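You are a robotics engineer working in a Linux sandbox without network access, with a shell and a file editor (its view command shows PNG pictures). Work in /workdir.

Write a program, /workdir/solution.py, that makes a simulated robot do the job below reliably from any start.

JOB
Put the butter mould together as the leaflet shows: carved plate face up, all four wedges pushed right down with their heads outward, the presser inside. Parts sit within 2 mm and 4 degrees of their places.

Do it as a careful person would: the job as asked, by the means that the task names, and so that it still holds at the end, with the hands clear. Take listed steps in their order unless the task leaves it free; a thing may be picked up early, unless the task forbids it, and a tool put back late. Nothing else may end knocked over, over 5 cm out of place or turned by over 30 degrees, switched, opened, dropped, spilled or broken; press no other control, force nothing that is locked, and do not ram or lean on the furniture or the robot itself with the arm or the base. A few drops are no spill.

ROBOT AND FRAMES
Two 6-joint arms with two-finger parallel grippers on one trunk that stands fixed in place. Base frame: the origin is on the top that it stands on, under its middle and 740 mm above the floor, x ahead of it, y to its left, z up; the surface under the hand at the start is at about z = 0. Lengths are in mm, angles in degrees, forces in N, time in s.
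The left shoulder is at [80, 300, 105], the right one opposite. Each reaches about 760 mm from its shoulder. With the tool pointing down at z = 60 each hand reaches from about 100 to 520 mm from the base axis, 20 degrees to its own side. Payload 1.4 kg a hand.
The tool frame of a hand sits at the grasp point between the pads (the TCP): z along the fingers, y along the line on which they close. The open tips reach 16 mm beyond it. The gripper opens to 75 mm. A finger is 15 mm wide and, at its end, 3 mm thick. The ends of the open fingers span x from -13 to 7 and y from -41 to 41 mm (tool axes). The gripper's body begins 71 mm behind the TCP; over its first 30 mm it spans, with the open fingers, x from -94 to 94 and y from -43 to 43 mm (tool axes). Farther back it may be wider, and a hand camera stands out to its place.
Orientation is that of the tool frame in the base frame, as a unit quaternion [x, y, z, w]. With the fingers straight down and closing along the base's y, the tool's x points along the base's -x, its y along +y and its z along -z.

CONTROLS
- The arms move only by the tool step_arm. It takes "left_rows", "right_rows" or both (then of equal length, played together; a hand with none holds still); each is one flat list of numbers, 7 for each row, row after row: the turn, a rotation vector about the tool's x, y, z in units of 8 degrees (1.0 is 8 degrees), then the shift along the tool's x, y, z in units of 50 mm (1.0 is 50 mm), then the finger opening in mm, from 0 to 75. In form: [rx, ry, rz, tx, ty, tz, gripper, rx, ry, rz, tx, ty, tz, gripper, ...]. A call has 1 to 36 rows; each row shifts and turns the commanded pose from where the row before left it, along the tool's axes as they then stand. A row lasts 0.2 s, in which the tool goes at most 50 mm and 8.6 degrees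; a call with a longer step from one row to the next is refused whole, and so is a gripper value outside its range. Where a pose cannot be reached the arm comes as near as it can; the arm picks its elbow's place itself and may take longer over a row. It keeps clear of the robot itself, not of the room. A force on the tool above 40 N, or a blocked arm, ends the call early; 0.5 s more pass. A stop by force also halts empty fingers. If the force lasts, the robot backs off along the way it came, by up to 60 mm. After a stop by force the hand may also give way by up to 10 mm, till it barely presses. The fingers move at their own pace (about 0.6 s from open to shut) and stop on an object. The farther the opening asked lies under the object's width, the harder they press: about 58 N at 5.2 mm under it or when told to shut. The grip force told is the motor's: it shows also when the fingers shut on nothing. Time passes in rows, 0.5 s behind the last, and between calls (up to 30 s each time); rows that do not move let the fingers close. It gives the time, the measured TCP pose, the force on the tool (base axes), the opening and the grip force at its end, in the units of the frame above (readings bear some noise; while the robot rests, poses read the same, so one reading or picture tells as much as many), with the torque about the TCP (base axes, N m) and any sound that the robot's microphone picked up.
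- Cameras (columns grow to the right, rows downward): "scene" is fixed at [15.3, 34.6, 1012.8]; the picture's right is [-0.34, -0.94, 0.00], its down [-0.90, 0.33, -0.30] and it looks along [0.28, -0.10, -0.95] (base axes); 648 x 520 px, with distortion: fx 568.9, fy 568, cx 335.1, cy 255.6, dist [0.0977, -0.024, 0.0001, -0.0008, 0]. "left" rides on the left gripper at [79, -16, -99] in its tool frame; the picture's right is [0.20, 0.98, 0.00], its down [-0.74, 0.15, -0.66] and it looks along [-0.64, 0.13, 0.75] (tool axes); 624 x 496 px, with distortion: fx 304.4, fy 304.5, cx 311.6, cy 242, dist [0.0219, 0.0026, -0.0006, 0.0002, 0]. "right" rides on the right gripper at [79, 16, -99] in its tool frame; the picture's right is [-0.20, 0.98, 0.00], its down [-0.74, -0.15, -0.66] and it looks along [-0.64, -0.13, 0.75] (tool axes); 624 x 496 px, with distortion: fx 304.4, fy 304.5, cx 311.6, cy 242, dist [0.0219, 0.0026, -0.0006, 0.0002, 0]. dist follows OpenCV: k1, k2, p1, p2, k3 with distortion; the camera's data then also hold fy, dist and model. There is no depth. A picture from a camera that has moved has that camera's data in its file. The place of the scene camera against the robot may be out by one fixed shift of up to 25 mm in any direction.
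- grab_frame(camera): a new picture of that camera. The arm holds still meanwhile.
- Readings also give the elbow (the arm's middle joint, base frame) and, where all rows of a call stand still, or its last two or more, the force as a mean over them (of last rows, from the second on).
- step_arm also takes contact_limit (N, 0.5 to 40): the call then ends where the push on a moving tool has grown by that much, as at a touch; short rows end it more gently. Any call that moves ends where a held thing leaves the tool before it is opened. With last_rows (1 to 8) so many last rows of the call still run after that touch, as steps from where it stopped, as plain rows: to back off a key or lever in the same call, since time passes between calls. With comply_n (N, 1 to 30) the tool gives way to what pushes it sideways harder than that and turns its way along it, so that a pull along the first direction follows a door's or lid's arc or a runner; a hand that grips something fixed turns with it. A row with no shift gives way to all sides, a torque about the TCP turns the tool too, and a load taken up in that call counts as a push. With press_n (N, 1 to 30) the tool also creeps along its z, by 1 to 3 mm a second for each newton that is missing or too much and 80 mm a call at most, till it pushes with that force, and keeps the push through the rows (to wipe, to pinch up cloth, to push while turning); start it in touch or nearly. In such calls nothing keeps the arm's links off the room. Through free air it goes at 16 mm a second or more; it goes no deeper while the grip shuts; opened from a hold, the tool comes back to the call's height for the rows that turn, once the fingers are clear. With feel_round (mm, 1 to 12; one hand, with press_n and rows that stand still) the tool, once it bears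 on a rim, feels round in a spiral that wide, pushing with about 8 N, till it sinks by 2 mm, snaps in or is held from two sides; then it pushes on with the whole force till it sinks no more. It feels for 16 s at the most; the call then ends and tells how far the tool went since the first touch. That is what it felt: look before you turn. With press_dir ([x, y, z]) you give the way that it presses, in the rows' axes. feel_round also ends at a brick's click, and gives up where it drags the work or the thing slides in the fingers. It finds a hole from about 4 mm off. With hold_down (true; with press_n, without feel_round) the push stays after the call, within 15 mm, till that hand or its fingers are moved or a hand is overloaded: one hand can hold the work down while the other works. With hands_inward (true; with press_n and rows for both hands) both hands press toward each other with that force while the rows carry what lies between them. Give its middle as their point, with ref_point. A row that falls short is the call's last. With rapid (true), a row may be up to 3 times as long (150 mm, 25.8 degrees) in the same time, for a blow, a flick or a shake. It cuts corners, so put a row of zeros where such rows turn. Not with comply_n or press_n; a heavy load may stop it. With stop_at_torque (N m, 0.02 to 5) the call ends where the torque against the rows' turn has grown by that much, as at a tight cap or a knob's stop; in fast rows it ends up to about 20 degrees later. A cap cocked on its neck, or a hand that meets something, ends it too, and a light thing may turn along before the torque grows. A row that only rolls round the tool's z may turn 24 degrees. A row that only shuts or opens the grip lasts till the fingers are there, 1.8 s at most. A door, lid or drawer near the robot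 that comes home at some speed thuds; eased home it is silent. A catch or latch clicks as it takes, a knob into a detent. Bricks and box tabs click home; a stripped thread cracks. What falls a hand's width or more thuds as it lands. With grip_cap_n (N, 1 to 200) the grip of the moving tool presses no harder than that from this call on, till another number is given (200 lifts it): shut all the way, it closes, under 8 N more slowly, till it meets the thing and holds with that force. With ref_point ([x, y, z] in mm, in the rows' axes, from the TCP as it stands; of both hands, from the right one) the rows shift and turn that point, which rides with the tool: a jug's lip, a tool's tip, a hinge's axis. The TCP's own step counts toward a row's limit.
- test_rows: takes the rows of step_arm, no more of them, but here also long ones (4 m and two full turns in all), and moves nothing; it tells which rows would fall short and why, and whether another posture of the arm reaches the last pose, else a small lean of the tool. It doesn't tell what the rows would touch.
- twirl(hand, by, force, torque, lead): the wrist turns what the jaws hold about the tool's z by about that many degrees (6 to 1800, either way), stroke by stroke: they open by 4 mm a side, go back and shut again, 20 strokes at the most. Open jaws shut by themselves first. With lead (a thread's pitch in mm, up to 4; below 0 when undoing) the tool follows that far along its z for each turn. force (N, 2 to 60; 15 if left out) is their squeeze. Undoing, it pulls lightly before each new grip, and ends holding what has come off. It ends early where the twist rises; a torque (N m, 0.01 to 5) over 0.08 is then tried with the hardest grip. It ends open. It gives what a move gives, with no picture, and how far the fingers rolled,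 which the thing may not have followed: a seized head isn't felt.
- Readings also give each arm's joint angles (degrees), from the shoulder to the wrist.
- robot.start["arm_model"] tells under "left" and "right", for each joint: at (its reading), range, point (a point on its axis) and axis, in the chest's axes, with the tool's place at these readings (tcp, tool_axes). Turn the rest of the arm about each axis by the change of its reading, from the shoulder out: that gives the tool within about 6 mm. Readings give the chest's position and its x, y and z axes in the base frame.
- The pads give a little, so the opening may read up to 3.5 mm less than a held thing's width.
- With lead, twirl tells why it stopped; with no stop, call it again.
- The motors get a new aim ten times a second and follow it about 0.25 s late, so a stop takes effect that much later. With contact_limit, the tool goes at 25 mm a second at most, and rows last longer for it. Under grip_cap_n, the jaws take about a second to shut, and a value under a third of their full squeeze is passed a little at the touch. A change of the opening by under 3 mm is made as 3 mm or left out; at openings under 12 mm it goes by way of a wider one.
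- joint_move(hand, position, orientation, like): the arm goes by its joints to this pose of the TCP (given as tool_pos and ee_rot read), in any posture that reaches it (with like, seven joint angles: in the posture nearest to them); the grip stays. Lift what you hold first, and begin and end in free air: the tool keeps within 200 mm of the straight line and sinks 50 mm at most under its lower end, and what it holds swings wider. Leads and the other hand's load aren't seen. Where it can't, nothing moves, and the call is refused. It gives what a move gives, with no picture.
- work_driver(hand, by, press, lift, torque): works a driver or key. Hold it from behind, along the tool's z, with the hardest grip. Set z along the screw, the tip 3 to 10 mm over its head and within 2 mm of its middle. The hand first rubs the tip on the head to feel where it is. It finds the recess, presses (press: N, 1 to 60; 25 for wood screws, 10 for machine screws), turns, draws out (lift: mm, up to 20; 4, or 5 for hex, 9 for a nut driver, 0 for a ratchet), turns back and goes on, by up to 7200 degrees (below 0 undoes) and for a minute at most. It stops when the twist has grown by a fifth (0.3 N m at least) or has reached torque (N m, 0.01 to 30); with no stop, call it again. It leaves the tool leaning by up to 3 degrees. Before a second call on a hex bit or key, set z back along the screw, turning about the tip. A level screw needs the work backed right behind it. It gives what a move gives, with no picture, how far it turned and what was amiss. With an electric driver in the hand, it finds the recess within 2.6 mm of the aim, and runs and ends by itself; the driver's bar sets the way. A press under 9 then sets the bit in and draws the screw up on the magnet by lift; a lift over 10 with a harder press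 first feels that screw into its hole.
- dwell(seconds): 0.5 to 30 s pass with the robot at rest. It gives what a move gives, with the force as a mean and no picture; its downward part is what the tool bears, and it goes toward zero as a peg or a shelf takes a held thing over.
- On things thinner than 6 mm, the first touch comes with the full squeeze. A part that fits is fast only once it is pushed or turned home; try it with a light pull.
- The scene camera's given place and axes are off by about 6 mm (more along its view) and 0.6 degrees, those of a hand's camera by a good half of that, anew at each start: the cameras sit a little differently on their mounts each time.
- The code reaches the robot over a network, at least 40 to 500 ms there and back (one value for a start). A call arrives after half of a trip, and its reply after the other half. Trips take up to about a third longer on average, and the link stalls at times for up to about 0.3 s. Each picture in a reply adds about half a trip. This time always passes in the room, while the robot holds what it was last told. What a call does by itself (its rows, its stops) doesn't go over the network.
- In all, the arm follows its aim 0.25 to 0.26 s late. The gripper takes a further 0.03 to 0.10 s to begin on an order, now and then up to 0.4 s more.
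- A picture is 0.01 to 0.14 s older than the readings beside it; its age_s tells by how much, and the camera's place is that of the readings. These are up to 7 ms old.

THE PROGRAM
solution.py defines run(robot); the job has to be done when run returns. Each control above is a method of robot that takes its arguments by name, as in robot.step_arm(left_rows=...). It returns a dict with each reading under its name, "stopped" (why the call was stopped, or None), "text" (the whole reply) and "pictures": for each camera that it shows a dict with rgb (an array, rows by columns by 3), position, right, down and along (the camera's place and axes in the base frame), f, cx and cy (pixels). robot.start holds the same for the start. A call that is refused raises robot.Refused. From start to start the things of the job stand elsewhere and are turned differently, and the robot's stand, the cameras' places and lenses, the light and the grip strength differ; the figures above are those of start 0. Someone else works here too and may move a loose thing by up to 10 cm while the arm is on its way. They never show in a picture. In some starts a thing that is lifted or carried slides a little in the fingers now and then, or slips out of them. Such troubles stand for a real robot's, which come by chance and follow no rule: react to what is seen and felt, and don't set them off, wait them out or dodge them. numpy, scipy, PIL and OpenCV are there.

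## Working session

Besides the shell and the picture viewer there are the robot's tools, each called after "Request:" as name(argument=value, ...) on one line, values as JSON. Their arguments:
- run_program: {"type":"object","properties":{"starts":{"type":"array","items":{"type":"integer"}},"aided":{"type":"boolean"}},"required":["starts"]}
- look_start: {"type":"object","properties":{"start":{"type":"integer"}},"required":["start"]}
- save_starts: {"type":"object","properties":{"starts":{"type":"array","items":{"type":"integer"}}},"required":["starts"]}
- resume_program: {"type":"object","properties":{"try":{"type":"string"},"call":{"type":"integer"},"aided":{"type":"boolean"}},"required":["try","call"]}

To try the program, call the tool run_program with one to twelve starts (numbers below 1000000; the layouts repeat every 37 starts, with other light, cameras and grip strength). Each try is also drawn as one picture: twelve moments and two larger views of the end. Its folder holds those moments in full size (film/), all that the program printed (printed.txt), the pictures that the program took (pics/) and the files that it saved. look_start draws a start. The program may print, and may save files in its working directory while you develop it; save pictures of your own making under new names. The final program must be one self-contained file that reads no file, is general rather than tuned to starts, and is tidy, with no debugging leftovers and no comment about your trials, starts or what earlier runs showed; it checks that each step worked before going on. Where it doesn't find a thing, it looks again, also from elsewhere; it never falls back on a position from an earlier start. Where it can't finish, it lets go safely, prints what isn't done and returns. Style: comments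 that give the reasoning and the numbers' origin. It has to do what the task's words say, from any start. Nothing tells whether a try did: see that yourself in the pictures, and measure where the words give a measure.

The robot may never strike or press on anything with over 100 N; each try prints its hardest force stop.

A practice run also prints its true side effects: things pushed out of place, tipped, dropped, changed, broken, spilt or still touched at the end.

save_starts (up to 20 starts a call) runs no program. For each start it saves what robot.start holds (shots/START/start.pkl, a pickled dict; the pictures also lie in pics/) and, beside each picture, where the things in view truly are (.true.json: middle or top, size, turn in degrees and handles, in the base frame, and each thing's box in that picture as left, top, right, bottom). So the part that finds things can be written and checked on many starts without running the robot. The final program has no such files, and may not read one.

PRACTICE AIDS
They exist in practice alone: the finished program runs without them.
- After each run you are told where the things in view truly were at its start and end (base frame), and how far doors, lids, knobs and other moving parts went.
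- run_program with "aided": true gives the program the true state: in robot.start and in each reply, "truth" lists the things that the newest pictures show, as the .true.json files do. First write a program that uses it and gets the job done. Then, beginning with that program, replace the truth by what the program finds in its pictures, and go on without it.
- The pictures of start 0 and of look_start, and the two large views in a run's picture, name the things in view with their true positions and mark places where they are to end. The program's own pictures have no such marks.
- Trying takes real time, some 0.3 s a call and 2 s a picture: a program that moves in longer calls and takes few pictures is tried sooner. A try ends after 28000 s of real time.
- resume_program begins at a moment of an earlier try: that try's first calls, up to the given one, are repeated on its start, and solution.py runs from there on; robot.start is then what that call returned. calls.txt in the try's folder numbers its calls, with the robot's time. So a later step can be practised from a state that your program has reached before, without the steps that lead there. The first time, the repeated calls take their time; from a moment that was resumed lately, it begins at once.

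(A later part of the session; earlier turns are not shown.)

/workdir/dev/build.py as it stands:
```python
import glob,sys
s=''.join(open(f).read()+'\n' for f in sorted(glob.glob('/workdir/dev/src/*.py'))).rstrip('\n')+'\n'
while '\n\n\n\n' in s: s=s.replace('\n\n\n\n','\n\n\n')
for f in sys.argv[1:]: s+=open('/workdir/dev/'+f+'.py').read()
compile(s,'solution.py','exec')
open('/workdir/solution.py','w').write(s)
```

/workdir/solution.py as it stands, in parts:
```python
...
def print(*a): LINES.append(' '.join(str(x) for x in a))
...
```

Request:
run_program(starts=[6,16,17,18,19,20,21,22,23,24], aided=true)

```text
start 6: the program ran to its end; ended at 832 s after 432 calls; force stops 0; side effects: none; picture: runs/019_start6/film.png
truly, at the start (base frame, mm): mould board middle [462.0, -60.0, 12.0], turned 88.0 degrees; carved plate middle [224.0, -198.0, 6.0], turned -85.0 degrees; mould side middle [362.0, 243.0, 43.0], turned -108.0 degrees; arched mould end middle [461.0, 211.0, 46.0], turned -18.0 degrees; wedge middle [490.0, -297.0, 43.0], turned -126.0 degrees; wedge middle [468.0, -328.0, 43.0], turned -126.0 degrees; mould side middle [412.0, 227.0, 43.0], turned -108.0 degrees; arched mould end middle [510.0, 195.0, 46.0], turned -18.0 degrees; wedge middle [446.0, -359.0, 43.0], turned -126.0 degrees; wedge middle [424.0, -389.0, 43.0], turned -126.0 degrees; butter presser middle [194.0, -342.0, 42.0], turned -172.0 degrees; drying rack middle [436.0, 219.0, 10.0], turned -18.0 degrees; wedge block middle [459.0, -340.0, 15.0], turned -126.0 degrees; butter mould leaflet middle [679.0, 0.0, 133.0], turned -92.0 degrees
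truly, at the end (base frame, mm): mould board middle [462.0, -60.0, 12.0], turned 88.0 degrees; mould side middle [498.0, -61.0, 46.0], turned -92.0 degrees; arched mould end middle [458.0, -137.0, 54.0], turned -92.0 degrees; wedge middle [428.0, 37.0, 57.0], turned 88.0 degrees; wedge middle [502.0, 34.0, 57.0], turned 88.0 degrees; mould side middle [425.0, -58.0, 46.0], turned 88.0 degrees; arched mould end middle [465.0, 18.0, 54.0], turned -92.0 degrees; wedge middle [421.0, -153.0, 57.0], turned -92.0 degrees; wedge middle [495.0, -156.0, 57.0], turned -92.0 degrees; butter presser middle [463.0, -60.0, 69.0], turned -92.0 degrees; wedge block middle [462.0, -342.0, 15.0], turned -125.0 degrees; drying rack middle [436.0, 219.0, 10.0], turned -18.0 degrees
FORGET c394 t739 block [ 455.92 -350.7    25.31] / SETBACK c394 t739 the block has slipped out of the fingers / END c432 t832 real 1064

start 16: the program ran to its end; ended at 751 s after 381 calls; force stops 0; side effects: none; picture: runs/019_start16/film.png
truly, at the start (base frame, mm): mould board middle [251.0, -38.0, 12.0], turned -131.0 degrees; carved plate middle [174.0, -305.0, 6.0], turned -101.0 degrees; mould side middle [299.0, 230.0, 43.0], turned -62.0 degrees; arched mould end middle [390.0, 279.0, 46.0], turned 28.0 degrees; wedge middle [388.0, -297.0, 43.0], turned -81.0 degrees; wedge middle [394.0, -335.0, 43.0], turned -81.0 degrees; mould side middle [344.0, 254.0, 43.0], turned -62.0 degrees; arched mould end middle [436.0, 303.0, 46.0], turned 28.0 degrees; wedge middle [400.0, -372.0, 43.0], turned -81.0 degrees; wedge middle [406.0, -410.0, 43.0], turned -81.0 degrees; butter presser middle [340.0, -494.0, 42.0], turned -168.0 degrees; drying rack middle [367.0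, 267.0, 10.0], turned 28.0 degrees; wedge block middle [396.0, -350.0, 15.0], turned -81.0 degrees; butter mould leaflet middle [583.0, -75.0, 133.0], turned -81.0 degrees
truly, at the end (base frame, mm): mould board middle [251.0, -38.0, 12.0], turned -131.0 degrees; mould side middle [279.0, -62.0, 46.0], turned 49.0 degrees; arched mould end middle [302.0, 21.0, 54.0], turned 49.0 degrees; wedge middle [161.0, -85.0, 57.0], turned -131.0 degrees; wedge middle [216.0, -133.0, 57.0], turned -131.0 degrees; mould side middle [224.0, -14.0, 46.0], turned -131.0 degrees; arched mould end middle [200.0, -96.0, 54.0], turned 49.0 degrees; wedge middle [341.0, 10.0, 57.0], turned 49.0 degrees; wedge middle [286.0, 58.0, 57.0], turned 49.0 degrees; butter presser middle [251.0, -37.0, 69.0], turned -131.0 degrees; wedge block middle [395.0, -350.0, 15.0], turned -81.0 degrees; drying rack middle [367.0, 267.0, 10.0], turned 28.0 degrees
rub side 4 z 4.1 / rub side 7 z 3.3 / END c381 t751 real 977

start 17: the program ran to its end; ended at 824 s after 420 calls; force stops 0; side effects: none; picture: runs/019_start17/film.png
truly, at the start (base frame, mm): mould board middle [305.0, 200.0, 12.0], turned -27.0 degrees; carved plate middle [299.0, -36.0, 6.0], turned -89.0 degrees; mould side middle [332.0, 448.0, 43.0], turned -58.0 degrees; arched mould end middle [420.0, 503.0, 46.0], turned 32.0 degrees; wedge middle [422.0, -88.0, 43.0], turned -64.0 degrees; wedge middle [439.0, -122.0, 43.0], turned -64.0 degrees; mould side middle [376.0, 475.0, 43.0], turned -58.0 degrees; arched mould end middle [464.0, 530.0, 46.0], turned 32.0 degrees; wedge middle [455.0, -156.0, 43.0], turned -64.0 degrees; wedge middle [471.0, -190.0, 43.0], turned -64.0 degrees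; butter presser middle [304.0, -333.0, 42.0], turned 115.0 degrees; wedge block middle [445.0, -136.0, 15.0], turned -64.0 degrees; drying rack middle [398.0, 489.0, 10.0], turned 32.0 degrees; butter mould leaflet middle [634.0, 75.0, 133.0], turned -86.0 degrees
truly, at the end (base frame, mm): mould board middle [305.0, 200.0, 12.0], turned -27.0 degrees; mould side middle [289.0, 168.0, 46.0], turned 153.0 degrees; arched mould end middle [235.0, 235.0, 54.0], turned -27.0 degrees; wedge middle [374.0, 125.0, 57.0], turned -27.0 degrees; wedge middle [407.0, 191.0, 57.0], turned -26.0 degrees; mould side middle [322.0, 233.0, 46.0], turned 154.0 degrees; arched mould end middle [375.0, 166.0, 54.0], turned 154.0 degrees; wedge middle [204.0, 210.0, 57.0], turned 153.0 degrees; wedge middle [237.0, 276.0, 57.0], turned 154.0 degrees; butter presser middle [304.0, 202.0, 69.0], turned 154.0 degrees; drying rack middle [398.0, 489.0, 10.0], turned 32.0 degrees; wedge block middle [448.0, -131.0, 15.0], turned -64.0 degrees
FORGET c382 t728 block [301.07 -32.56 153.08] / SETBACK c382 t728 the block has slipped out of the fingers / END c420 t824 real 1009

start 18: the program ran to its end; ended at 838 s after 445 calls; force stops 0; side effects: none; picture: runs/019_start18/film.png
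truly, at the start (base frame, mm): mould board middle [254.0, -39.0, 12.0], turned 20.0 degrees; carved plate middle [266.0, -297.0, 6.0], turned -121.0 degrees; mould side middle [257.0, 250.0, 43.0], turned -113.0 degrees; arched mould end middle [353.0, 210.0, 46.0], turned -23.0 degrees; wedge middle [469.0, -227.0, 43.0], turned -112.0 degrees; wedge middle [455.0, -262.0, 43.0], turned -112.0 degrees; mould side middle [305.0, 230.0, 43.0], turned -113.0 degrees; arched mould end middle [400.0, 189.0, 46.0], turned -23.0 degrees; wedge middle [441.0, -298.0, 43.0], turned -112.0 degrees; wedge middle [426.0, -333.0, 43.0], turned -112.0 degrees; butter presser middle [330.0, -498.0, 42.0], turned -81.0 degrees; wedge block middle [449.0, -277.0, 15.0], turned -112.0 degrees; drying rack middle [329.0, 220.0, 10.0], turned -23.0 degrees; butter mould leaflet middle [673.0, 27.0, 133.0], turned -89.0 degrees
truly, at the end (base frame, mm): mould board middle [254.0, -39.0, 12.0], turned 20.0 degrees; mould side middle [241.0, -6.0, 46.0], turned 20.0 degrees; arched mould end middle [327.0, -13.0, 54.0], turned -160.0 degrees; wedge middle [152.0, -38.0, 57.0], turned -160.0 degrees; wedge middle [177.0, -107.0, 57.0], turned -160.0 degrees; mould side middle [266.0, -74.0, 46.0], turned -160.0 degrees; arched mould end middle [180.0, -67.0, 54.0], turned -160.0 degrees; wedge middle [355.0, -41.0, 57.0], turned 20.0 degrees; wedge middle [330.0, 27.0, 57.0], turned 20.0 degrees; butter presser middle [256.0, -40.0, 69.0], turned 20.0 degrees; drying rack middle [329.0, 220.0, 10.0], turned -23.0 degrees; wedge block middle [450.0, -277.0, 15.0], turned -113.0 degrees
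FORGET c24 t71 plate [ 265.34 -295.96   13.89] / SETBACK c24 t71 the plate has slipped out of the fingers / rub side 4 z 4.4 / rub side 7 z 4.7 / SETBACK c111 t226 the side has gone down beside its seat / rub side 4 z 4.8 / SETBACK c418 t762 the block is not where it was / END c445 t838 real 1045

start 19: the program ran to its end; ended at 777 s after 386 calls; force stops 0; side effects: none; picture: runs/019_start19/film.png
truly, at the start (base frame, mm): mould board middle [270.0, -61.0, 12.0], turned 24.0 degrees; carved plate middle [244.0, -292.0, 6.0], turned 100.0 degrees; mould side middle [336.0, 254.0, 43.0], turned -112.0 degrees; arched mould end middle [432.0, 216.0, 46.0], turned -22.0 degrees; wedge middle [345.0, -240.0, 43.0], turned -75.0 degrees; wedge middle [355.0, -277.0, 43.0], turned -75.0 degrees; mould side middle [384.0, 235.0, 43.0], turned -112.0 degrees; arched mould end middle [481.0, 196.0, 46.0], turned -22.0 degrees; wedge middle [364.0, -313.0, 43.0], turned -75.0 degrees; wedge middle [374.0, -350.0, 43.0], turned -75.0 degrees; butter presser middle [315.0, -540.0, 42.0], turned 130.0 degrees; wedge block middle [359.0, -292.0, 15.0], turned -75.0 degrees; drying rack middle [408.0, 225.0, 10.0], turned -22.0 degrees; butter mould leaflet middle [587.0, -150.0, 133.0], turned -102.0 degrees
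truly, at the end (base frame, mm): mould board middle [270.0, -61.0, 12.0], turned 24.0 degrees; mould side middle [254.0, -28.0, 46.0], turned 24.0 degrees; arched mould end middle [198.0, -93.0, 54.0], turned -156.0 degrees; wedge middle [168.0, -67.0, 57.0], turned -156.0 degrees; wedge middle [198.0, -133.0, 57.0], turned -156.0 degrees; mould side middle [284.0, -94.0, 46.0], turned -156.0 degrees; arched mould end middle [340.0, -29.0, 54.0], turned -156.0 degrees; wedge middle [341.0, 12.0, 57.0], turned 25.0 degrees; wedge middle [371.0, -55.0, 57.0], turned 24.0 degrees; butter presser middle [269.0, -60.0, 69.0], turned -156.0 degrees; wedge block middle [357.0, -292.0, 15.0], turned -74.0 degrees; drying rack middle [408.0, 225.0, 10.0], turned -22.0 degrees
FORGET c33 t114 plate [ 238.59 -291.87    0.  ] / SETBACK c33 t114 the plate is not where it was / FORGET c300 t607 rack [403.29 224.35   0.  ] / END c386 t777 real 976

start 20: the program ran to its end; ended at 634 s after 357 calls; force stops 0; side effects: none; picture: runs/019_start20/film.png
truly, at the start (base frame, mm): mould board middle [361.0, 124.0, 12.0], turned -1.0 degrees; carved plate middle [258.0, -43.0, 6.0], turned -95.0 degrees; mould side middle [214.0, 498.0, 43.0], turned -114.0 degrees; arched mould end middle [309.0, 456.0, 46.0], turned -24.0 degrees; wedge middle [417.0, -57.0, 43.0], turned -91.0 degrees; wedge middle [417.0, -95.0, 43.0], turned -91.0 degrees; mould side middle [262.0, 477.0, 43.0], turned -114.0 degrees; arched mould end middle [357.0, 434.0, 46.0], turned -24.0 degrees; wedge middle [416.0, -133.0, 43.0], turned -91.0 degrees; wedge middle [416.0, -171.0, 43.0], turned -91.0 degrees; butter presser middle [257.0, -299.0, 42.0], turned 52.0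 degrees; drying rack middle [286.0, 466.0, 10.0], turned -24.0 degrees; wedge block middle [417.0, -111.0, 15.0], turned -91.0 degrees
truly, at the end (base frame, mm): mould board middle [361.0, 124.0, 12.0], turned -1.0 degrees; mould side middle [361.0, 87.0, 46.0], turned 179.0 degrees; arched mould end middle [439.0, 122.0, 54.0], turned -1.0 degrees; wedge middle [457.0, 158.0, 57.0], turned -1.0 degrees; wedge middle [456.0, 85.0, 57.0], turned -1.0 degrees; mould side middle [362.0, 160.0, 46.0], turned 179.0 degrees; arched mould end middle [284.0, 125.0, 54.0], turned 179.0 degrees; wedge middle [267.0, 162.0, 57.0], turned 179.0 degrees; wedge middle [266.0, 89.0, 57.0], turned 179.0 degrees; butter presser middle [363.0, 124.0, 69.0], turned 179.0 degrees; drying rack middle [286.0, 466.0, 10.0], turned -24.0 degrees; wedge block middle [415.0, -111.0, 15.0], turned -90.0 degrees
END c357 t634 real 848

start 21: the program ran to its end; ended at 658 s after 365 calls; force stops 0; side effects: none; picture: runs/019_start21/film.png
truly, at the start (base frame, mm): mould board middle [290.0, -67.0, 12.0], turned -79.0 degrees; carved plate middle [288.0, -305.0, 6.0], turned -39.0 degrees; mould side middle [265.0, 307.0, 43.0], turned -123.0 degrees; arched mould end middle [353.0, 251.0, 46.0], turned -33.0 degrees; wedge middle [494.0, -210.0, 43.0], turned -105.0 degrees; wedge middle [485.0, -247.0, 43.0], turned -105.0 degrees; mould side middle [309.0, 279.0, 43.0], turned -123.0 degrees; arched mould end middle [397.0, 223.0, 46.0], turned -33.0 degrees; wedge middle [475.0, -284.0, 43.0], turned -105.0 degrees; wedge middle [465.0, -321.0, 43.0], turned -105.0 degrees; butter presser middle [376.0, -460.0, 42.0], turned -100.0 degrees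; drying rack middle [331.0, 265.0, 10.0], turned -33.0 degrees; wedge block middle [481.0, -262.0, 15.0], turned -105.0 degrees; butter mould leaflet middle [677.0, -22.0, 133.0], turned -84.0 degrees
truly, at the end (base frame, mm): mould board middle [291.0, -66.0, 12.0], turned -79.0 degrees; mould side middle [327.0, -58.0, 46.0], turned 101.0 degrees; arched mould end middle [276.0, 11.0, 54.0], turned -79.0 degrees; wedge middle [275.0, -166.0, 57.0], turned -79.0 degrees; wedge middle [346.0, -151.0, 57.0], turned -79.0 degrees; mould side middle [256.0, -73.0, 46.0], turned 102.0 degrees; arched mould end middle [307.0, -142.0, 54.0], turned -79.0 degrees; wedge middle [236.0, 20.0, 57.0], turned 102.0 degrees; wedge middle [309.0, 35.0, 57.0], turned 101.0 degrees; butter presser middle [292.0, -65.0, 69.0], turned -78.0 degrees; drying rack middle [331.0, 265.0, 10.0], turned -33.0 degrees; wedge block middle [481.0, -265.0, 15.0], turned -105.0 degrees
END c365 t658 real 865

start 22: the program ran to its end; ended at 828 s after 400 calls; force stops 0; side effects: none; picture: runs/019_start22/film.png
truly, at the start (base frame, mm): mould board middle [218.0, -11.0, 12.0], turned -20.0 degrees; carved plate middle [255.0, -300.0, 6.0], turned -108.0 degrees; mould side middle [273.0, 235.0, 43.0], turned -88.0 degrees; arched mould end middle [377.0, 240.0, 46.0], turned 2.0 degrees; wedge middle [404.0, -210.0, 43.0], turned -94.0 degrees; wedge middle [402.0, -248.0, 43.0], turned -94.0 degrees; mould side middle [325.0, 237.0, 43.0], turned -88.0 degrees; arched mould end middle [429.0, 242.0, 46.0], turned 2.0 degrees; wedge middle [399.0, -286.0, 43.0], turned -94.0 degrees; wedge middle [397.0, -324.0, 43.0], turned -94.0 degrees; butter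 presser middle [302.0, -465.0, 42.0], turned 74.0 degrees; wedge block middle [401.0, -264.0, 15.0], turned -94.0 degrees; drying rack middle [351.0, 238.0, 10.0], turned 2.0 degrees; butter mould leaflet middle [641.0, -162.0, 133.0], turned -75.0 degrees
truly, at the end (base frame, mm): mould board middle [218.0, -11.0, 12.0], turned -20.0 degrees; mould side middle [231.0, 24.0, 46.0], turned -20.0 degrees; arched mould end middle [291.0, -38.0, 54.0], turned -20.0 degrees; wedge middle [142.0, 57.0, 57.0], turned 160.0 degrees; wedge middle [295.0, -79.0, 57.0], turned -20.0 degrees; mould side middle [205.0, -46.0, 46.0], turned -20.0 degrees; arched mould end middle [145.0, 16.0, 54.0], turned -20.0 degrees; wedge middle [320.0, -10.0, 57.0], turned -20.0 degrees; wedge middle [116.0, -12.0, 57.0], turned 160.0 degrees; butter presser middle [218.0, -10.0, 69.0], turned 160.0 degrees; drying rack middle [351.0, 238.0, 10.0], turned 2.0 degrees; wedge block middle [403.0, -265.0, 15.0], turned -93.0 degrees
END c400 t828 real 1036

start 23: the program ran to its end; ended at 695 s after 374 calls; force stops 0; side effects: none; picture: runs/019_start23/film.png
truly, at the start (base frame, mm): mould board middle [307.0, -21.0, 12.0], turned -149.0 degrees; carved plate middle [358.0, -344.0, 6.0], turned -93.0 degrees; mould side middle [309.0, 242.0, 43.0], turned -97.0 degrees; arched mould end middle [412.0, 229.0, 46.0], turned -7.0 degrees; wedge middle [442.0, -209.0, 43.0], turned -87.0 degrees; wedge middle [444.0, -247.0, 43.0], turned -87.0 degrees; mould side middle [360.0, 236.0, 43.0], turned -97.0 degrees; arched mould end middle [463.0, 222.0, 46.0], turned -7.0 degrees; wedge middle [447.0, -285.0, 43.0], turned -87.0 degrees; wedge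 middle [449.0, -323.0, 43.0], turned -87.0 degrees; butter presser middle [154.0, -437.0, 42.0], turned -150.0 degrees; wedge block middle [445.0, -263.0, 15.0], turned -87.0 degrees; drying rack middle [386.0, 232.0, 10.0], turned -7.0 degrees; butter mould leaflet middle [689.0, -50.0, 133.0], turned -88.0 degrees
truly, at the end (base frame, mm): mould board middle [307.0, -21.0, 12.0], turned -149.0 degrees; mould side middle [288.0, 10.0, 46.0], turned 31.0 degrees; arched mould end middle [374.0, 18.0, 54.0], turned 31.0 degrees; wedge middle [244.0, -101.0, 57.0], turned -149.0 degrees; wedge middle [206.0, -38.0, 57.0], turned -149.0 degrees; mould side middle [325.0, -53.0, 46.0], turned 31.0 degrees; arched mould end middle [240.0, -61.0, 54.0], turned -149.0 degrees; wedge middle [407.0, -4.0, 57.0], turned 31.0 degrees; wedge middle [369.0, 59.0, 57.0], turned 31.0 degrees; butter presser middle [307.0, -21.0, 69.0], turned 31.0 degrees; drying rack middle [386.0, 232.0, 10.0], turned -7.0 degrees; wedge block middle [447.0, -263.0, 15.0], turned -86.0 degrees
rub side 4 z 5.1 / rub side 4 z 3.7 / rub wedge 4 z 37.1 / rub wedge 7 z 37.4 / rub wedge 4 z 36.9 / END c374 t696 real 930

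start 24: the program ran to its end; ended at 793 s after 372 calls; force stops 0; side effects: none; picture: runs/019_start24/film.png
truly, at the start (base frame, mm): mould board middle [310.0, -30.0, 12.0], turned 34.0 degrees; carved plate middle [242.0, -280.0, 6.0], turned -119.0 degrees; mould side middle [350.0, 247.0, 43.0], turned -65.0 degrees; arched mould end middle [444.0, 292.0, 46.0], turned 25.0 degrees; wedge middle [428.0, -215.0, 43.0], turned -89.0 degrees; wedge middle [428.0, -253.0, 43.0], turned -89.0 degrees; mould side middle [397.0, 269.0, 43.0], turned -65.0 degrees; arched mould end middle [491.0, 314.0, 46.0], turned 25.0 degrees; wedge middle [428.0, -291.0, 43.0], turned -89.0 degrees; wedge middle [429.0, -329.0, 43.0], turned -89.0 degrees; butter presser middle [267.0, -467.0, 42.0], turned -18.0 degrees; wedge block middle [428.0, -268.0, 15.0], turned -89.0 degrees; drying rack middle [421.0, 281.0, 10.0], turned 25.0 degrees; butter mould leaflet middle [627.0, -121.0, 133.0], turned -94.0 degrees
truly, at the end (base frame, mm): mould board middle [310.0, -30.0, 12.0], turned 34.0 degrees; mould side middle [330.0, -61.0, 46.0], turned -146.0 degrees; arched mould end middle [245.0, -74.0, 54.0], turned 34.0 degrees; wedge middle [252.0, -114.0, 57.0], turned -146.0 degrees; wedge middle [211.0, -53.0, 57.0], turned -146.0 degrees; mould side middle [289.0, 0.0, 46.0], turned 34.0 degrees; arched mould end middle [374.0, 14.0, 54.0], turned 34.0 degrees; wedge middle [409.0, -7.0, 57.0], turned 34.0 degrees; wedge middle [368.0, 54.0, 57.0], turned 34.0 degrees; butter presser middle [310.0, -31.0, 69.0], turned 34.0 degrees; drying rack middle [421.0, 280.0, 10.0], turned 25.0 degrees; wedge block middle [429.0, -268.0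, 15.0], turned -90.0 degrees
END c372 t793 real 962
```

```bash
cd /workdir && python3 dev/fin.py "019_*" ; cat dev/fin.py
```

```text
/019_start16 pla[0.8, 0.7, 22.0] sid[-0.3, 36.9, 46.0] end[-78.0, -0.2, 54.0] wed[94.5, -37.1, 57.0] wed[94.7, 35.9, 57.0] sid[-0.4, -36.1, 46.0] end[77.2, -0.4, 54.0] wed[-95.3, 36.4, 57.0] wed[-95.4, -36.6, 57.0] pre[-0.8, -0.7, 69.0]
/019_start17 sid[0.3, -35.8, 46.0] end[-78.3, -0.6, 54.0] wed[95.5, -35.5, 57.0] wed[95.0, 38.3, 57.0] sid[0.2, 37.1, 46.0] end[77.8, 1.5, 54.0] wed[-94.5, -36.9, 57.0] wed[-95.1, 36.8, 57.0] pre[-1.8, 1.3, 69.0]
/019_start18 pla[0.0, 0.0, 22.0] sid[-0.9, 35.5, 46.0] end[77.5, -0.5, 54.0] wed[-95.5, 35.8, 57.0] wed[-95.6, -37.6, 57.0] sid[-0.7, -37.0, 46.0] end[-79.1, -1.0, 54.0] wed[94.2, -36.4, 57.0] wed[94.0, 36.0, 57.0] pre[1.5, -1.6, 69.0]
/019_start19 pla[-0.9, 0.4, 22.0] sid[-1.2, 36.7, 46.0] end[-78.8, 0.1, 54.0] wed[-95.6, 36.0, 57.0] wed[-95.1, -36.5, 57.0] sid[-0.6, -35.8, 46.0] end[77.0, 0.8, 54.0] wed[94.6, 37.8, 57.0] wed[94.7, -35.6, 57.0] pre[-0.5, 1.3, 69.0]
/019_start20 pla[0.0, 0.0, 22.0] sid[0.6, -37.0, 46.0] end[78.0, -0.6, 54.0] wed[95.4, 35.7, 57.0] wed[95.7, -37.3, 57.0] sid[0.4, 36.0, 46.0] end[-77.0, -0.3, 54.0] wed[-94.6, 36.4, 57.0] wed[-94.4, -36.7, 57.0] pre[2.0, 0.0, 69.0]
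/019_start21 pla[0.0, 0.0, 22.0] sid[-1.0, 36.9, 46.0] end[-78.4, -0.0, 54.0] wed[95.1, -34.8, 57.0] wed[93.9, 37.8, 57.0] sid[0.2, -35.7, 46.0] end[77.7, 1.2, 54.0] wed[-94.9, -37.6, 57.0] wed[-95.7, 36.9, 57.0] pre[-0.8, 1.2, 69.0]
/019_start22 pla[0.9, 0.3, 22.0] sid[0.2, 37.3, 46.0] end[77.8, -0.4, 54.0] wed[-94.7, 37.9, 57.0] wed[95.6, -37.6, 57.0] sid[-0.2, -37.3, 46.0] end[-77.8, 0.4, 54.0] wed[95.5, 35.8, 57.0] wed[-95.5, -35.8, 57.0] pre[-0.3, 0.9, 69.0]
/019_start23 pla[0.5, 0.9, 22.0] sid[0.3, -36.4, 46.0] end[-77.5, 1.1, 54.0] wed[95.2, 36.1, 57.0] wed[95.3, -37.4, 57.0] sid[1.1, 36.7, 46.0] end[78.0, -0.2, 54.0] wed[-94.5, 36.9, 57.0] wed[-94.3, -36.6, 57.0] pre[0.0, 0.0, 69.0]
/019_start24 pla[0.0, 0.0, 22.0] sid[-0.8, -36.9, 46.0] end[-78.5, -0.1, 54.0] wed[-95.1, -37.2, 57.0] wed[-94.9, 36.3, 57.0] sid[-0.6, 36.6, 46.0] end[77.7, 0.7, 54.0] wed[94.9, -36.3, 57.0] wed[95.1, 37.2, 57.0] pre[-0.6, -0.8, 69.0]
s/019_start6 sid[0.3, -36.0, 46.0] end[-77.1, 1.3, 54.0] wed[95.8, 37.4, 57.0] wed[95.3, -36.7, 57.0] sid[0.7, 37.0, 46.0] end[78.1, -0.3, 54.0] wed[-94.4, 37.7, 57.0] wed[-94.8, -36.3, 57.0] pre[0.0, -1.0, 69.0]
import sys,pickle,glob,numpy as np
np.set_printoptions(suppress=True,precision=1,linewidth=200)
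for d in sorted(glob.glob('/workdir/runs/'+sys.argv[1])):
    L=pickle.load(open(d+'/log.pkl','rb')); T=L[-1]['truth']
    if not T: continue
    B=[t for t in T if 'board' in t['name']][0]; a=np.radians(B['yaw']); R=np.array([[np.cos(a),-np.sin(a),0],[np.sin(a),np.cos(a),0],[0,0,1]])
    print(d[-12:],' '.join('%s%s'%(t['name'].split()[-1][:3],((np.array(t['centre'])-[*B['centre'][:2],0])@R).round(1).tolist()) for t in T if t['name'].split()[-1] in('plate','side','end','wedge','presser')))
```

```bash
cd /workdir && python3 dev/build.py && for s in 17 18 20; do echo == $s; grep -n -A22 "PLAN.*presser" runs/019_start$s/debug.txt | cut -c1-190 | grep -v "look" | head -24; done
```

```text
== 17
255:PLAN c337 t644 presser right lean 45  width 28 from [ 290.16 -336.91    0.  ] to board [ 0.  0. 27.] cost 6.5
259-  grasped gap 26.0 err [ 0.79  0.    0.68  0.    0.29 -0.  ]
261-  lifted c348 t664 err [ 1.66 -0.1   0.61 -0.04  0.11  0.05]
263-  sized up c350 t671 34
267-  brought c356 t682 [-0.04  0.02  1.57 -0.01  0.02  0.11] inhand [ 2.05 -0.04  0.02  0.19  0.08  0.29]
268-    lower_in [-0.04  0.02 70.57 -0.01  0.02  0.11]
269-    lower_in [ 0.01  0.38 63.46  0.08  0.1   0.02]
270-    lower_in [-0.4   0.32 54.91 -0.2   0.14 -0.03]
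271-    lower_in [ 0.47 -0.03 46.3  -0.52 -0.09 -0.07]
272-    lower_in [-0.75 -0.33 29.13 -0.24 -0.15 -0.03]
273-    lower_in [-0.78 -0.7  13.23 -0.24 -0.15 -0.03]
274-    lower_in [-0.88  0.82  1.67  0.33  0.1  -0.09]
275-    feel_for_middle [-3.57 -1.29  3.08  0.48 -0.1  -0.26]
276-    feel_for_middle [ 3.15  0.11  3.02 -0.75  0.17  0.12]
277-  down c366 t702 [-0.98  0.31  1.95  0.43  0.17  0.  ] [ 0.1 -0.7  0.4]
== 18
296:PLAN c371 t680 presser right lean 15  width 28 from [ 331.09 -498.19    0.  ] to board [ 0.  0. 27.] cost 1.7
300-  grasped gap 26.6 err [-1.19  0.   -0.78 -0.   -0.07  0.  ]
302-  lifted c382 t701 err [-1.42 -0.11 -0.84 -0.07 -0.23  0.13]
304-  sized up c384 t708 182
309-  brought c392 t722 [-0.37 -0.78 -1.   -0.05 -0.15 -0.09] inhand [-1.65 -0.23 -0.62 -0.06 -0.22  0.12]
310-    lower_in [-0.37 -0.78 68.   -0.05 -0.15 -0.09]
311-    lower_in [-0.42 -0.28 60.67 -0.09 -0.15 -0.07]
312-    lower_in [ 0.4  -1.27 53.96  0.05 -0.02  0.16]
313-    lower_in [-0.01 -0.15 47.67 -0.2  -0.02  0.09]
314-    lower_in [-0.33  0.79 33.45  0.14 -0.01  0.05]
315-    lower_in [-0.17  0.37 21.16 -0.11 -0.04 -0.18]
316-    lower_in [ 0.14 -0.47  7.96 -0.1   0.09 -0.04]
317-    lower_in [-0.38 -0.37  2.48 -0.58  0.54  0.04]
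318-    feel_for_middle [-0.51 -0.83  4.57  0.39 -0.83 -0.24]
== 20
242:PLAN c313 t542 presser right lean 35  width 28 from [ 257.58 -297.66    0.  ] to board [ 0.  0. 27.] cost 5.2
246-  grasped gap 26.2 err [ 1.1   0.    1.64 -0.    0.2  -0.  ]
248-  lifted c324 t561 err [ 0.64  0.03  1.33  0.23  0.12 -0.01]
250-  sized up c326 t568 185
254-  brought c332 t579 [-0.08 -0.95 -0.03 -0.08  0.24  0.07] inhand [0.64 0.08 1.31 0.28 0.18 0.04]
255-    lower_in [-0.08 -0.95 68.97 -0.08  0.24  0.07]
256-    lower_in [ 0.21  0.63 62.54 -0.08 -0.01  0.01]
257-    lower_in [ 0.31 -0.08 53.06 -0.27  0.26  0.15]
258-    lower_in [ 0.29 -0.33 44.75 -0.19  0.1  -0.25]
259-    lower_in [-0.64  0.8  27.85  0.01  0.04  0.04]
260-    lower_in [-0.23  1.09 11.95 -0.07  0.12  0.15]
261-    lower_in [ 0.74  1.59  2.43  0.2  -0.27  0.03]
262-    feel_for_middle [-2.73  0.39  4.87  0.69 -0.41  0.03]
263-    feel_for_middle [ 1.64  1.79  7.66 -0.53  0.86 -0.11]
264-  down c342 t596 [ 0.03  2.6   3.23  0.36 -0.34  0.1 ] [1.2 2.  1.6]
```

Request:
run_program(starts=[62,63])

```text
start 62: the program ran to its end; ended at 680 s after 379 calls; force stops 0; side effects: none; picture: runs/020_start62/film.png
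truly, at the start (base frame, mm): mould board middle [360.0, -29.0, 12.0], turned -163.0 degrees; carved plate middle [305.0, -288.0, 6.0], turned -117.0 degrees; mould side middle [233.0, 290.0, 43.0], turned -57.0 degrees; arched mould end middle [321.0, 346.0, 46.0], turned 33.0 degrees; wedge middle [453.0, -239.0, 43.0], turned -58.0 degrees; wedge middle [474.0, -271.0, 43.0], turned -58.0 degrees; mould side middle [277.0, 318.0, 43.0], turned -57.0 degrees; arched mould end middle [365.0, 374.0, 46.0], turned 33.0 degrees; wedge middle [494.0, -303.0, 43.0], turned -58.0 degrees; wedge middle [514.0, -335.0, 43.0], turned -58.0 degrees; butter presser middle [371.0, -477.0, 42.0], turned 55.0 degrees; drying rack middle [299.0, 332.0, 10.0], turned 33.0 degrees; butter mould leaflet middle [655.0, 61.0, 133.0], turned -90.0 degrees; wedge block middle [482.0, -284.0, 15.0], turned -58.0 degrees
truly, at the end (base frame, mm): mould board middle [359.0, -29.0, 12.0], turned -163.0 degrees; mould side middle [348.0, 6.0, 46.0], turned 17.0 degrees; arched mould end middle [285.0, -52.0, 54.0], turned 18.0 degrees; wedge middle [257.0, -22.0, 57.0], turned -163.0 degrees; wedge middle [279.0, -93.0, 57.0], turned -163.0 degrees; mould side middle [370.0, -64.0, 46.0], turned 17.0 degrees; arched mould end middle [434.0, -6.0, 54.0], turned 17.0 degrees; wedge middle [461.0, -36.0, 57.0], turned 17.0 degrees; wedge middle [439.0, 34.0, 57.0], turned 17.0 degrees; butter presser middle [359.0, -29.0, 69.0], turned -162.0 degrees; drying rack middle [299.0, 331.0, 10.0], turned 32.0 degrees; wedge block middle [482.0, -283.0, 15.0], turned -58.0 degrees

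start 63: the program ran to its end; ended at 778 s after 401 calls; force stops 0; side effects: none; picture: runs/020_start63/film.png
truly, at the start (base frame, mm): mould board middle [304.0, -23.0, 12.0], turned 15.0 degrees; carved plate middle [332.0, -222.0, 6.0], turned -79.0 degrees; mould side middle [243.0, 275.0, 43.0], turned -112.0 degrees; arched mould end middle [340.0, 237.0, 46.0], turned -22.0 degrees; wedge middle [434.0, -172.0, 43.0], turned -98.0 degrees; wedge middle [428.0, -210.0, 43.0], turned -98.0 degrees; mould side middle [291.0, 256.0, 43.0], turned -112.0 degrees; arched mould end middle [388.0, 218.0, 46.0], turned -22.0 degrees; wedge middle [423.0, -247.0, 43.0], turned -98.0 degrees; wedge middle [417.0, -285.0, 43.0], turned -98.0 degrees; butter presser middle [312.0, -415.0, 42.0], turned -109.0 degrees; wedge block middle [426.0, -225.0, 15.0], turned -98.0 degrees; drying rack middle [316.0, 246.0, 10.0], turned -22.0 degrees; butter mould leaflet middle [603.0, -87.0, 133.0], turned -99.0 degrees
truly, at the end (base frame, mm): mould board middle [304.0, -23.0, 12.0], turned 15.0 degrees; carved plate middle [304.0, -23.0, 22.0], turned -165.0 degrees; mould side middle [295.0, 12.0, 46.0], turned -165.0 degrees; arched mould end middle [229.0, -43.0, 54.0], turned -165.0 degrees; wedge middle [222.0, -83.0, 57.0], turned -165.0 degrees; wedge middle [203.0, -12.0, 57.0], turned -165.0 degrees; mould side middle [314.0, -59.0, 46.0], turned -165.0 degrees; arched mould end middle [380.0, -4.0, 54.0], turned -165.0 degrees; wedge middle [406.0, -35.0, 57.0], turned 15.0 degrees; wedge middle [387.0, 36.0, 57.0], turned 15.0 degrees; butter presser middle [304.0, -25.0, 69.0], turned 15.0 degrees; drying rack middle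 [315.0, 246.0, 10.0], turned -22.0 degrees; wedge block middle [428.0, -226.0, 15.0], turned -97.0 degrees
```

```bash
cd /workdir && cp -r dev/src dev/src_ctx7a && cp solution.py dev/solution_fallback.py && cat dev/src/15_shapes.py && python3 - <<'E'
import pickle
L=pickle.load(open('runs/019_start20/log.pkl','rb'))
for t in L[-1]['truth']: print(t)
E
```

```text
# ---------------------------------------------------------------------------
# The shapes, as measured in close pictures. A part's x runs along it and its
# origin is the middle of its underside; a wedge's origin is the tip of its
# straight back, and its head stands out toward +x.
# ---------------------------------------------------------------------------

BOTH = (-1, 1)
BOARD_TOP, GROOVE_FLOOR, PLATE_TOP = 16.0, 11.0, 27.0
SIDE_Y = 36.5        # the middle of the grooves and of the mortises
SHOULDER_X = 70.0    # where a side's tenons begin
TENON_TOP = 47.2
RACK_FLOOR, RACK_SLOTS = 8.0, (-78, -26, 26, 78)
PLACES_IN_RACK = [shift(x, 0, RACK_FLOOR) @ rz(90) for x in RACK_SLOTS]  # the sides, then the ends
PLACES_IN_BLOCK = [shift(x, 0, 6) @ ry(1) for x in (-64.5, -26.5, 11.5, 49.5)]


def circle(x, radius, z):
    return [(x + radius * np.cos(a), radius * np.sin(a), z) for a in np.linspace(0, 2 * np.pi, 13)]


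def board_shape():
    pieces = [box(-135, 135, -62, 62, 0, GROOVE_FLOOR), box(-70.7, 70.7, -28.4, 28.4, GROOVE_FLOOR, BOARD_TOP)]
    for s in BOTH:
        pieces += [box(s * 70.7, s * 135, -62, 62, GROOVE_FLOOR, BOARD_TOP),
                   box(-70.7, 70.7, s * 44.6, s * 62, GROOVE_FLOOR, BOARD_TOP),
                   lathe([(3, BOARD_TOP), (3, 20.5), (1.3, 24)], s * 52, 12)]
    return Solid(pieces)


def side_shape():
    pieces = [box(-SHOULDER_X, SHOULDER_X, -7.5, 7.5, 0, 70)]
    low, top = TENON_TOP - 24, TENON_TOP
    for s in BOTH:
        chamfer = box(s * 110, s * 110, -5, 5, low + 2.5, top - 2.5)[4:]
        pieces += [box(s * SHOULDER_X, s * 83.6, -7.5, 7.5, low, top),
                   box(s * 83.6, s * 97, 4, 7.5, low, top), box(s * 83.6, s * 97, -7.5, -4, low, top),
                   np.vstack([box(s * 97, s * 106.7, -7.5, 7.5, low, top), chamfer])]
    return Solid(pieces)


def end_shape():
    low, top = 17.0, 42.5
    arch = [(s * x, z) for x, z in ((60, top), (60, 59.7), (45, 70.1), (22, 75.2)) for s in BOTH] + [(0, 76)]
    return Solid([box(-60, 60, -7, 7, 0, low), box(-28.4, 28.4, -7, 7, low, top), prism(arch, -7, 7)]
                 + [box(s * 44.6, s * 60, -7, 7, low, top) for s in BOTH])


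def wedge_shape():
    return Solid([prism([(0, 0), (7.3, 0), (11.8, 37.8), (0, 37.8)], -3.5, 3.5),
                  prism([(0, 37.8), (19.6, 37.8), (19.6, 67.7), (15.4, 74), (0, 74)], -3.5, 3.5)], step=1.5)


def presser_shape():
    base = np.vstack([box(-67, 67, -26, 26, 0, 0)[::2], box(-69, 69, -28, 28, 2, 12.2)])
    return Solid([base, lathe([(13, 12.2), (10, 18.6)]), lathe([(10, 18.6), (10, 48)]),
                  lathe([(10, 48), (14, 57), (14, 77.5), (9, 82), (1, 84)])])


def rack_shape():
    return Solid([box(-95, 95, -55, 55, 0, RACK_FLOOR)]
                 + [box(x + s * 8.7, x + s * 15, -55, 55, RACK_FLOOR, 20) for x in RACK_SLOTS for s in BOTH])


SHAPES = {
    "board": board_shape(),
    "plate": Solid([box(-69, 69, -28, 28, 0, 11)], marks=[circle(s * 52, 4, 11) for s in BOTH]),
    "side": side_shape(),
    "end": end_shape(),
    "wedge": wedge_shape(),
    "presser": presser_shape(),
    "block": Solid([box(-80, 80, -22, 22, 0, 30)]),
    "rack": rack_shape(),
}
# The ways in which a thing may lie on the table: upright, or fallen on its face.
RESTS = {kind: [np.eye(4)] for kind in SHAPES}
RESTS["side"].append(shift(0, 35, 7.5) @ rx(90))
RESTS["end"].append(shift(0, 38, 7) @ rx(90))
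RESTS["wedge"] += [shift(0, 37 * s, 3.5) @ rx(90 * s) for s in BOTH]
HOLDERS, TOPPLING = ("board", "block", "rack"), ("side", "end", "wedge")
# The camera pole and the arms' feet.
STAND = Solid([box(-45, 45, -45, 45, 0, 1000)] + [lathe([(66, 0), (66, 150)], 60) + (0, s * 300, 0) for s in BOTH],
              edges=False)


def finger_shape(sign):
    """A finger in the tool's frame, with its pad at y = 0. Levels: z, near edge, far edge, pad, back."""
    levels = [(14, 6.7, -4, -0.3, 2.5), (1.2, 6.9, -17.4, 0.1, 4.6), (-13.2, 7.2, -28.6, 0.5, 7),
              (-43.3, 7.3, -52.1, 1.4, 19.4), (-54, 7.4, -60.5, 1.7, 23.8)]
    rings = [box(far, near, sign * pad, sign * back, z, z)[::2] for z, near, far, pad, back in levels]
    return Solid([np.vstack(pair) for pair in zip(rings, rings[1:])], step=1.5)


def grid(x0, x1, y0, y1, z0, z1, step=12):
    """Points on the faces of a box."""
    axes = [np.linspace(a, b, int(np.ceil(abs(b - a) / step)) + 1) for a, b in ((x0, x1), (y0, y1), (z0, z1))]
    points = np.array(list(itertools.product(*axes)))
    return points[((points == (x0, y0, z0)) | (points == (x1, y1, z1))).any(1)]


FINGERS = {sign: finger_shape(sign) for sign in BOTH}
# What of the gripper's body may stand between its camera and the work.
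BODY = Solid([box(-94, 12, -66, 66, -100, -54)], edges=False)
GRIPPER = [FINGERS[-1], FINGERS[1], BODY]
TIP = 16.0  # how far the fingertips reach beyond the TCP
# For keeping clear: a finger, and the left hand's body, wrist motor, camera and camera arm, 3 mm too large.
FINGER_POINTS = np.vstack([FINGERS[1].points[::3], box(-4, 7, 0, 3, TIP, TIP), grid(-62, 8, 2, 24, -62, -62)])
HAND_POINTS = np.vstack([grid(-97, 15, -46, 46, -101, -68), grid(-80, -8, -36, 36, -200, -101, 25),
                         grid(67, 110, -37, 3, -127, -80), grid(0, 70, -8, -8, -125, -125)])
{'name': 'mould board', 'centre': [361.0, 124.0, 12.0], 'size': [270.0, 124.0, 24.0], 'yaw': -1.0, 'tilt': 0, 'foot_top_z': [0.0, 24.0]}
{'name': 'carved plate', 'centre': [361.0, 124.0, 22.0], 'size': [138.0, 56.0, 11.0], 'yaw': -1.0, 'tilt': 0, 'foot_top_z': [16.0, 27.0]}
{'name': 'mould side', 'centre': [361.0, 87.0, 46.0], 'size': [220.0, 15.0, 70.0], 'yaw': 179.0, 'tilt': 0, 'foot_top_z': [11.0, 81.0]}
{'name': 'arched mould end', 'centre': [439.0, 122.0, 54.0], 'size': [14.0, 120.0, 76.0], 'yaw': -1.0, 'tilt': 0, 'foot_top_z': [16.0, 92.0]}
{'name': 'wedge', 'centre': [457.0, 158.0, 57.0], 'size': [20.0, 7.0, 74.0], 'yaw': -1.0, 'tilt': 0, 'foot_top_z': [20.0, 94.0]}
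{'name': 'wedge', 'centre': [456.0, 85.0, 57.0], 'size': [20.0, 7.0, 74.0], 'yaw': -1.0, 'tilt': 0, 'foot_top_z': [20.0, 94.0]}
{'name': 'mould side', 'centre': [362.0, 160.0, 46.0], 'size': [220.0, 15.0, 70.0], 'yaw': 179.0, 'tilt': 0, 'foot_top_z': [11.0, 81.0]}
{'name': 'arched mould end', 'centre': [284.0, 125.0, 54.0], 'size': [14.0, 120.0, 76.0], 'yaw': 179.0, 'tilt': 0, 'foot_top_z': [16.0, 92.0]}
{'name': 'wedge', 'centre': [267.0, 162.0, 57.0], 'size': [20.0, 7.0, 74.0], 'yaw': 179.0, 'tilt': 1, 'foot_top_z': [20.0, 94.0]}
{'name': 'wedge', 'centre': [266.0, 89.0, 57.0], 'size': [20.0, 7.0, 74.0], 'yaw': 179.0, 'tilt': 1, 'foot_top_z': [20.0, 94.0]}
{'name': 'butter presser', 'centre': [363.0, 124.0, 69.0], 'size': [138.0, 56.0, 84.0], 'yaw': 179.0, 'tilt': 0, 'foot_top_z': [27.0, 111.0]}
{'name': 'wedge block', 'centre': [415.0, -111.0, 15.0], 'size': [160.0, 44.0, 30.0], 'yaw': -90.0, 'tilt': 0, 'foot_top_z': [0.0, 30.0]}
{'name': 'butter mould leaflet', 'centre': [664.0, 266.0, 133.0], 'size': [420.0, 193.0, 265.0], 'yaw': -86.0, 'tilt': 0, 'foot_top_z': [0.0, 265.0]}
```

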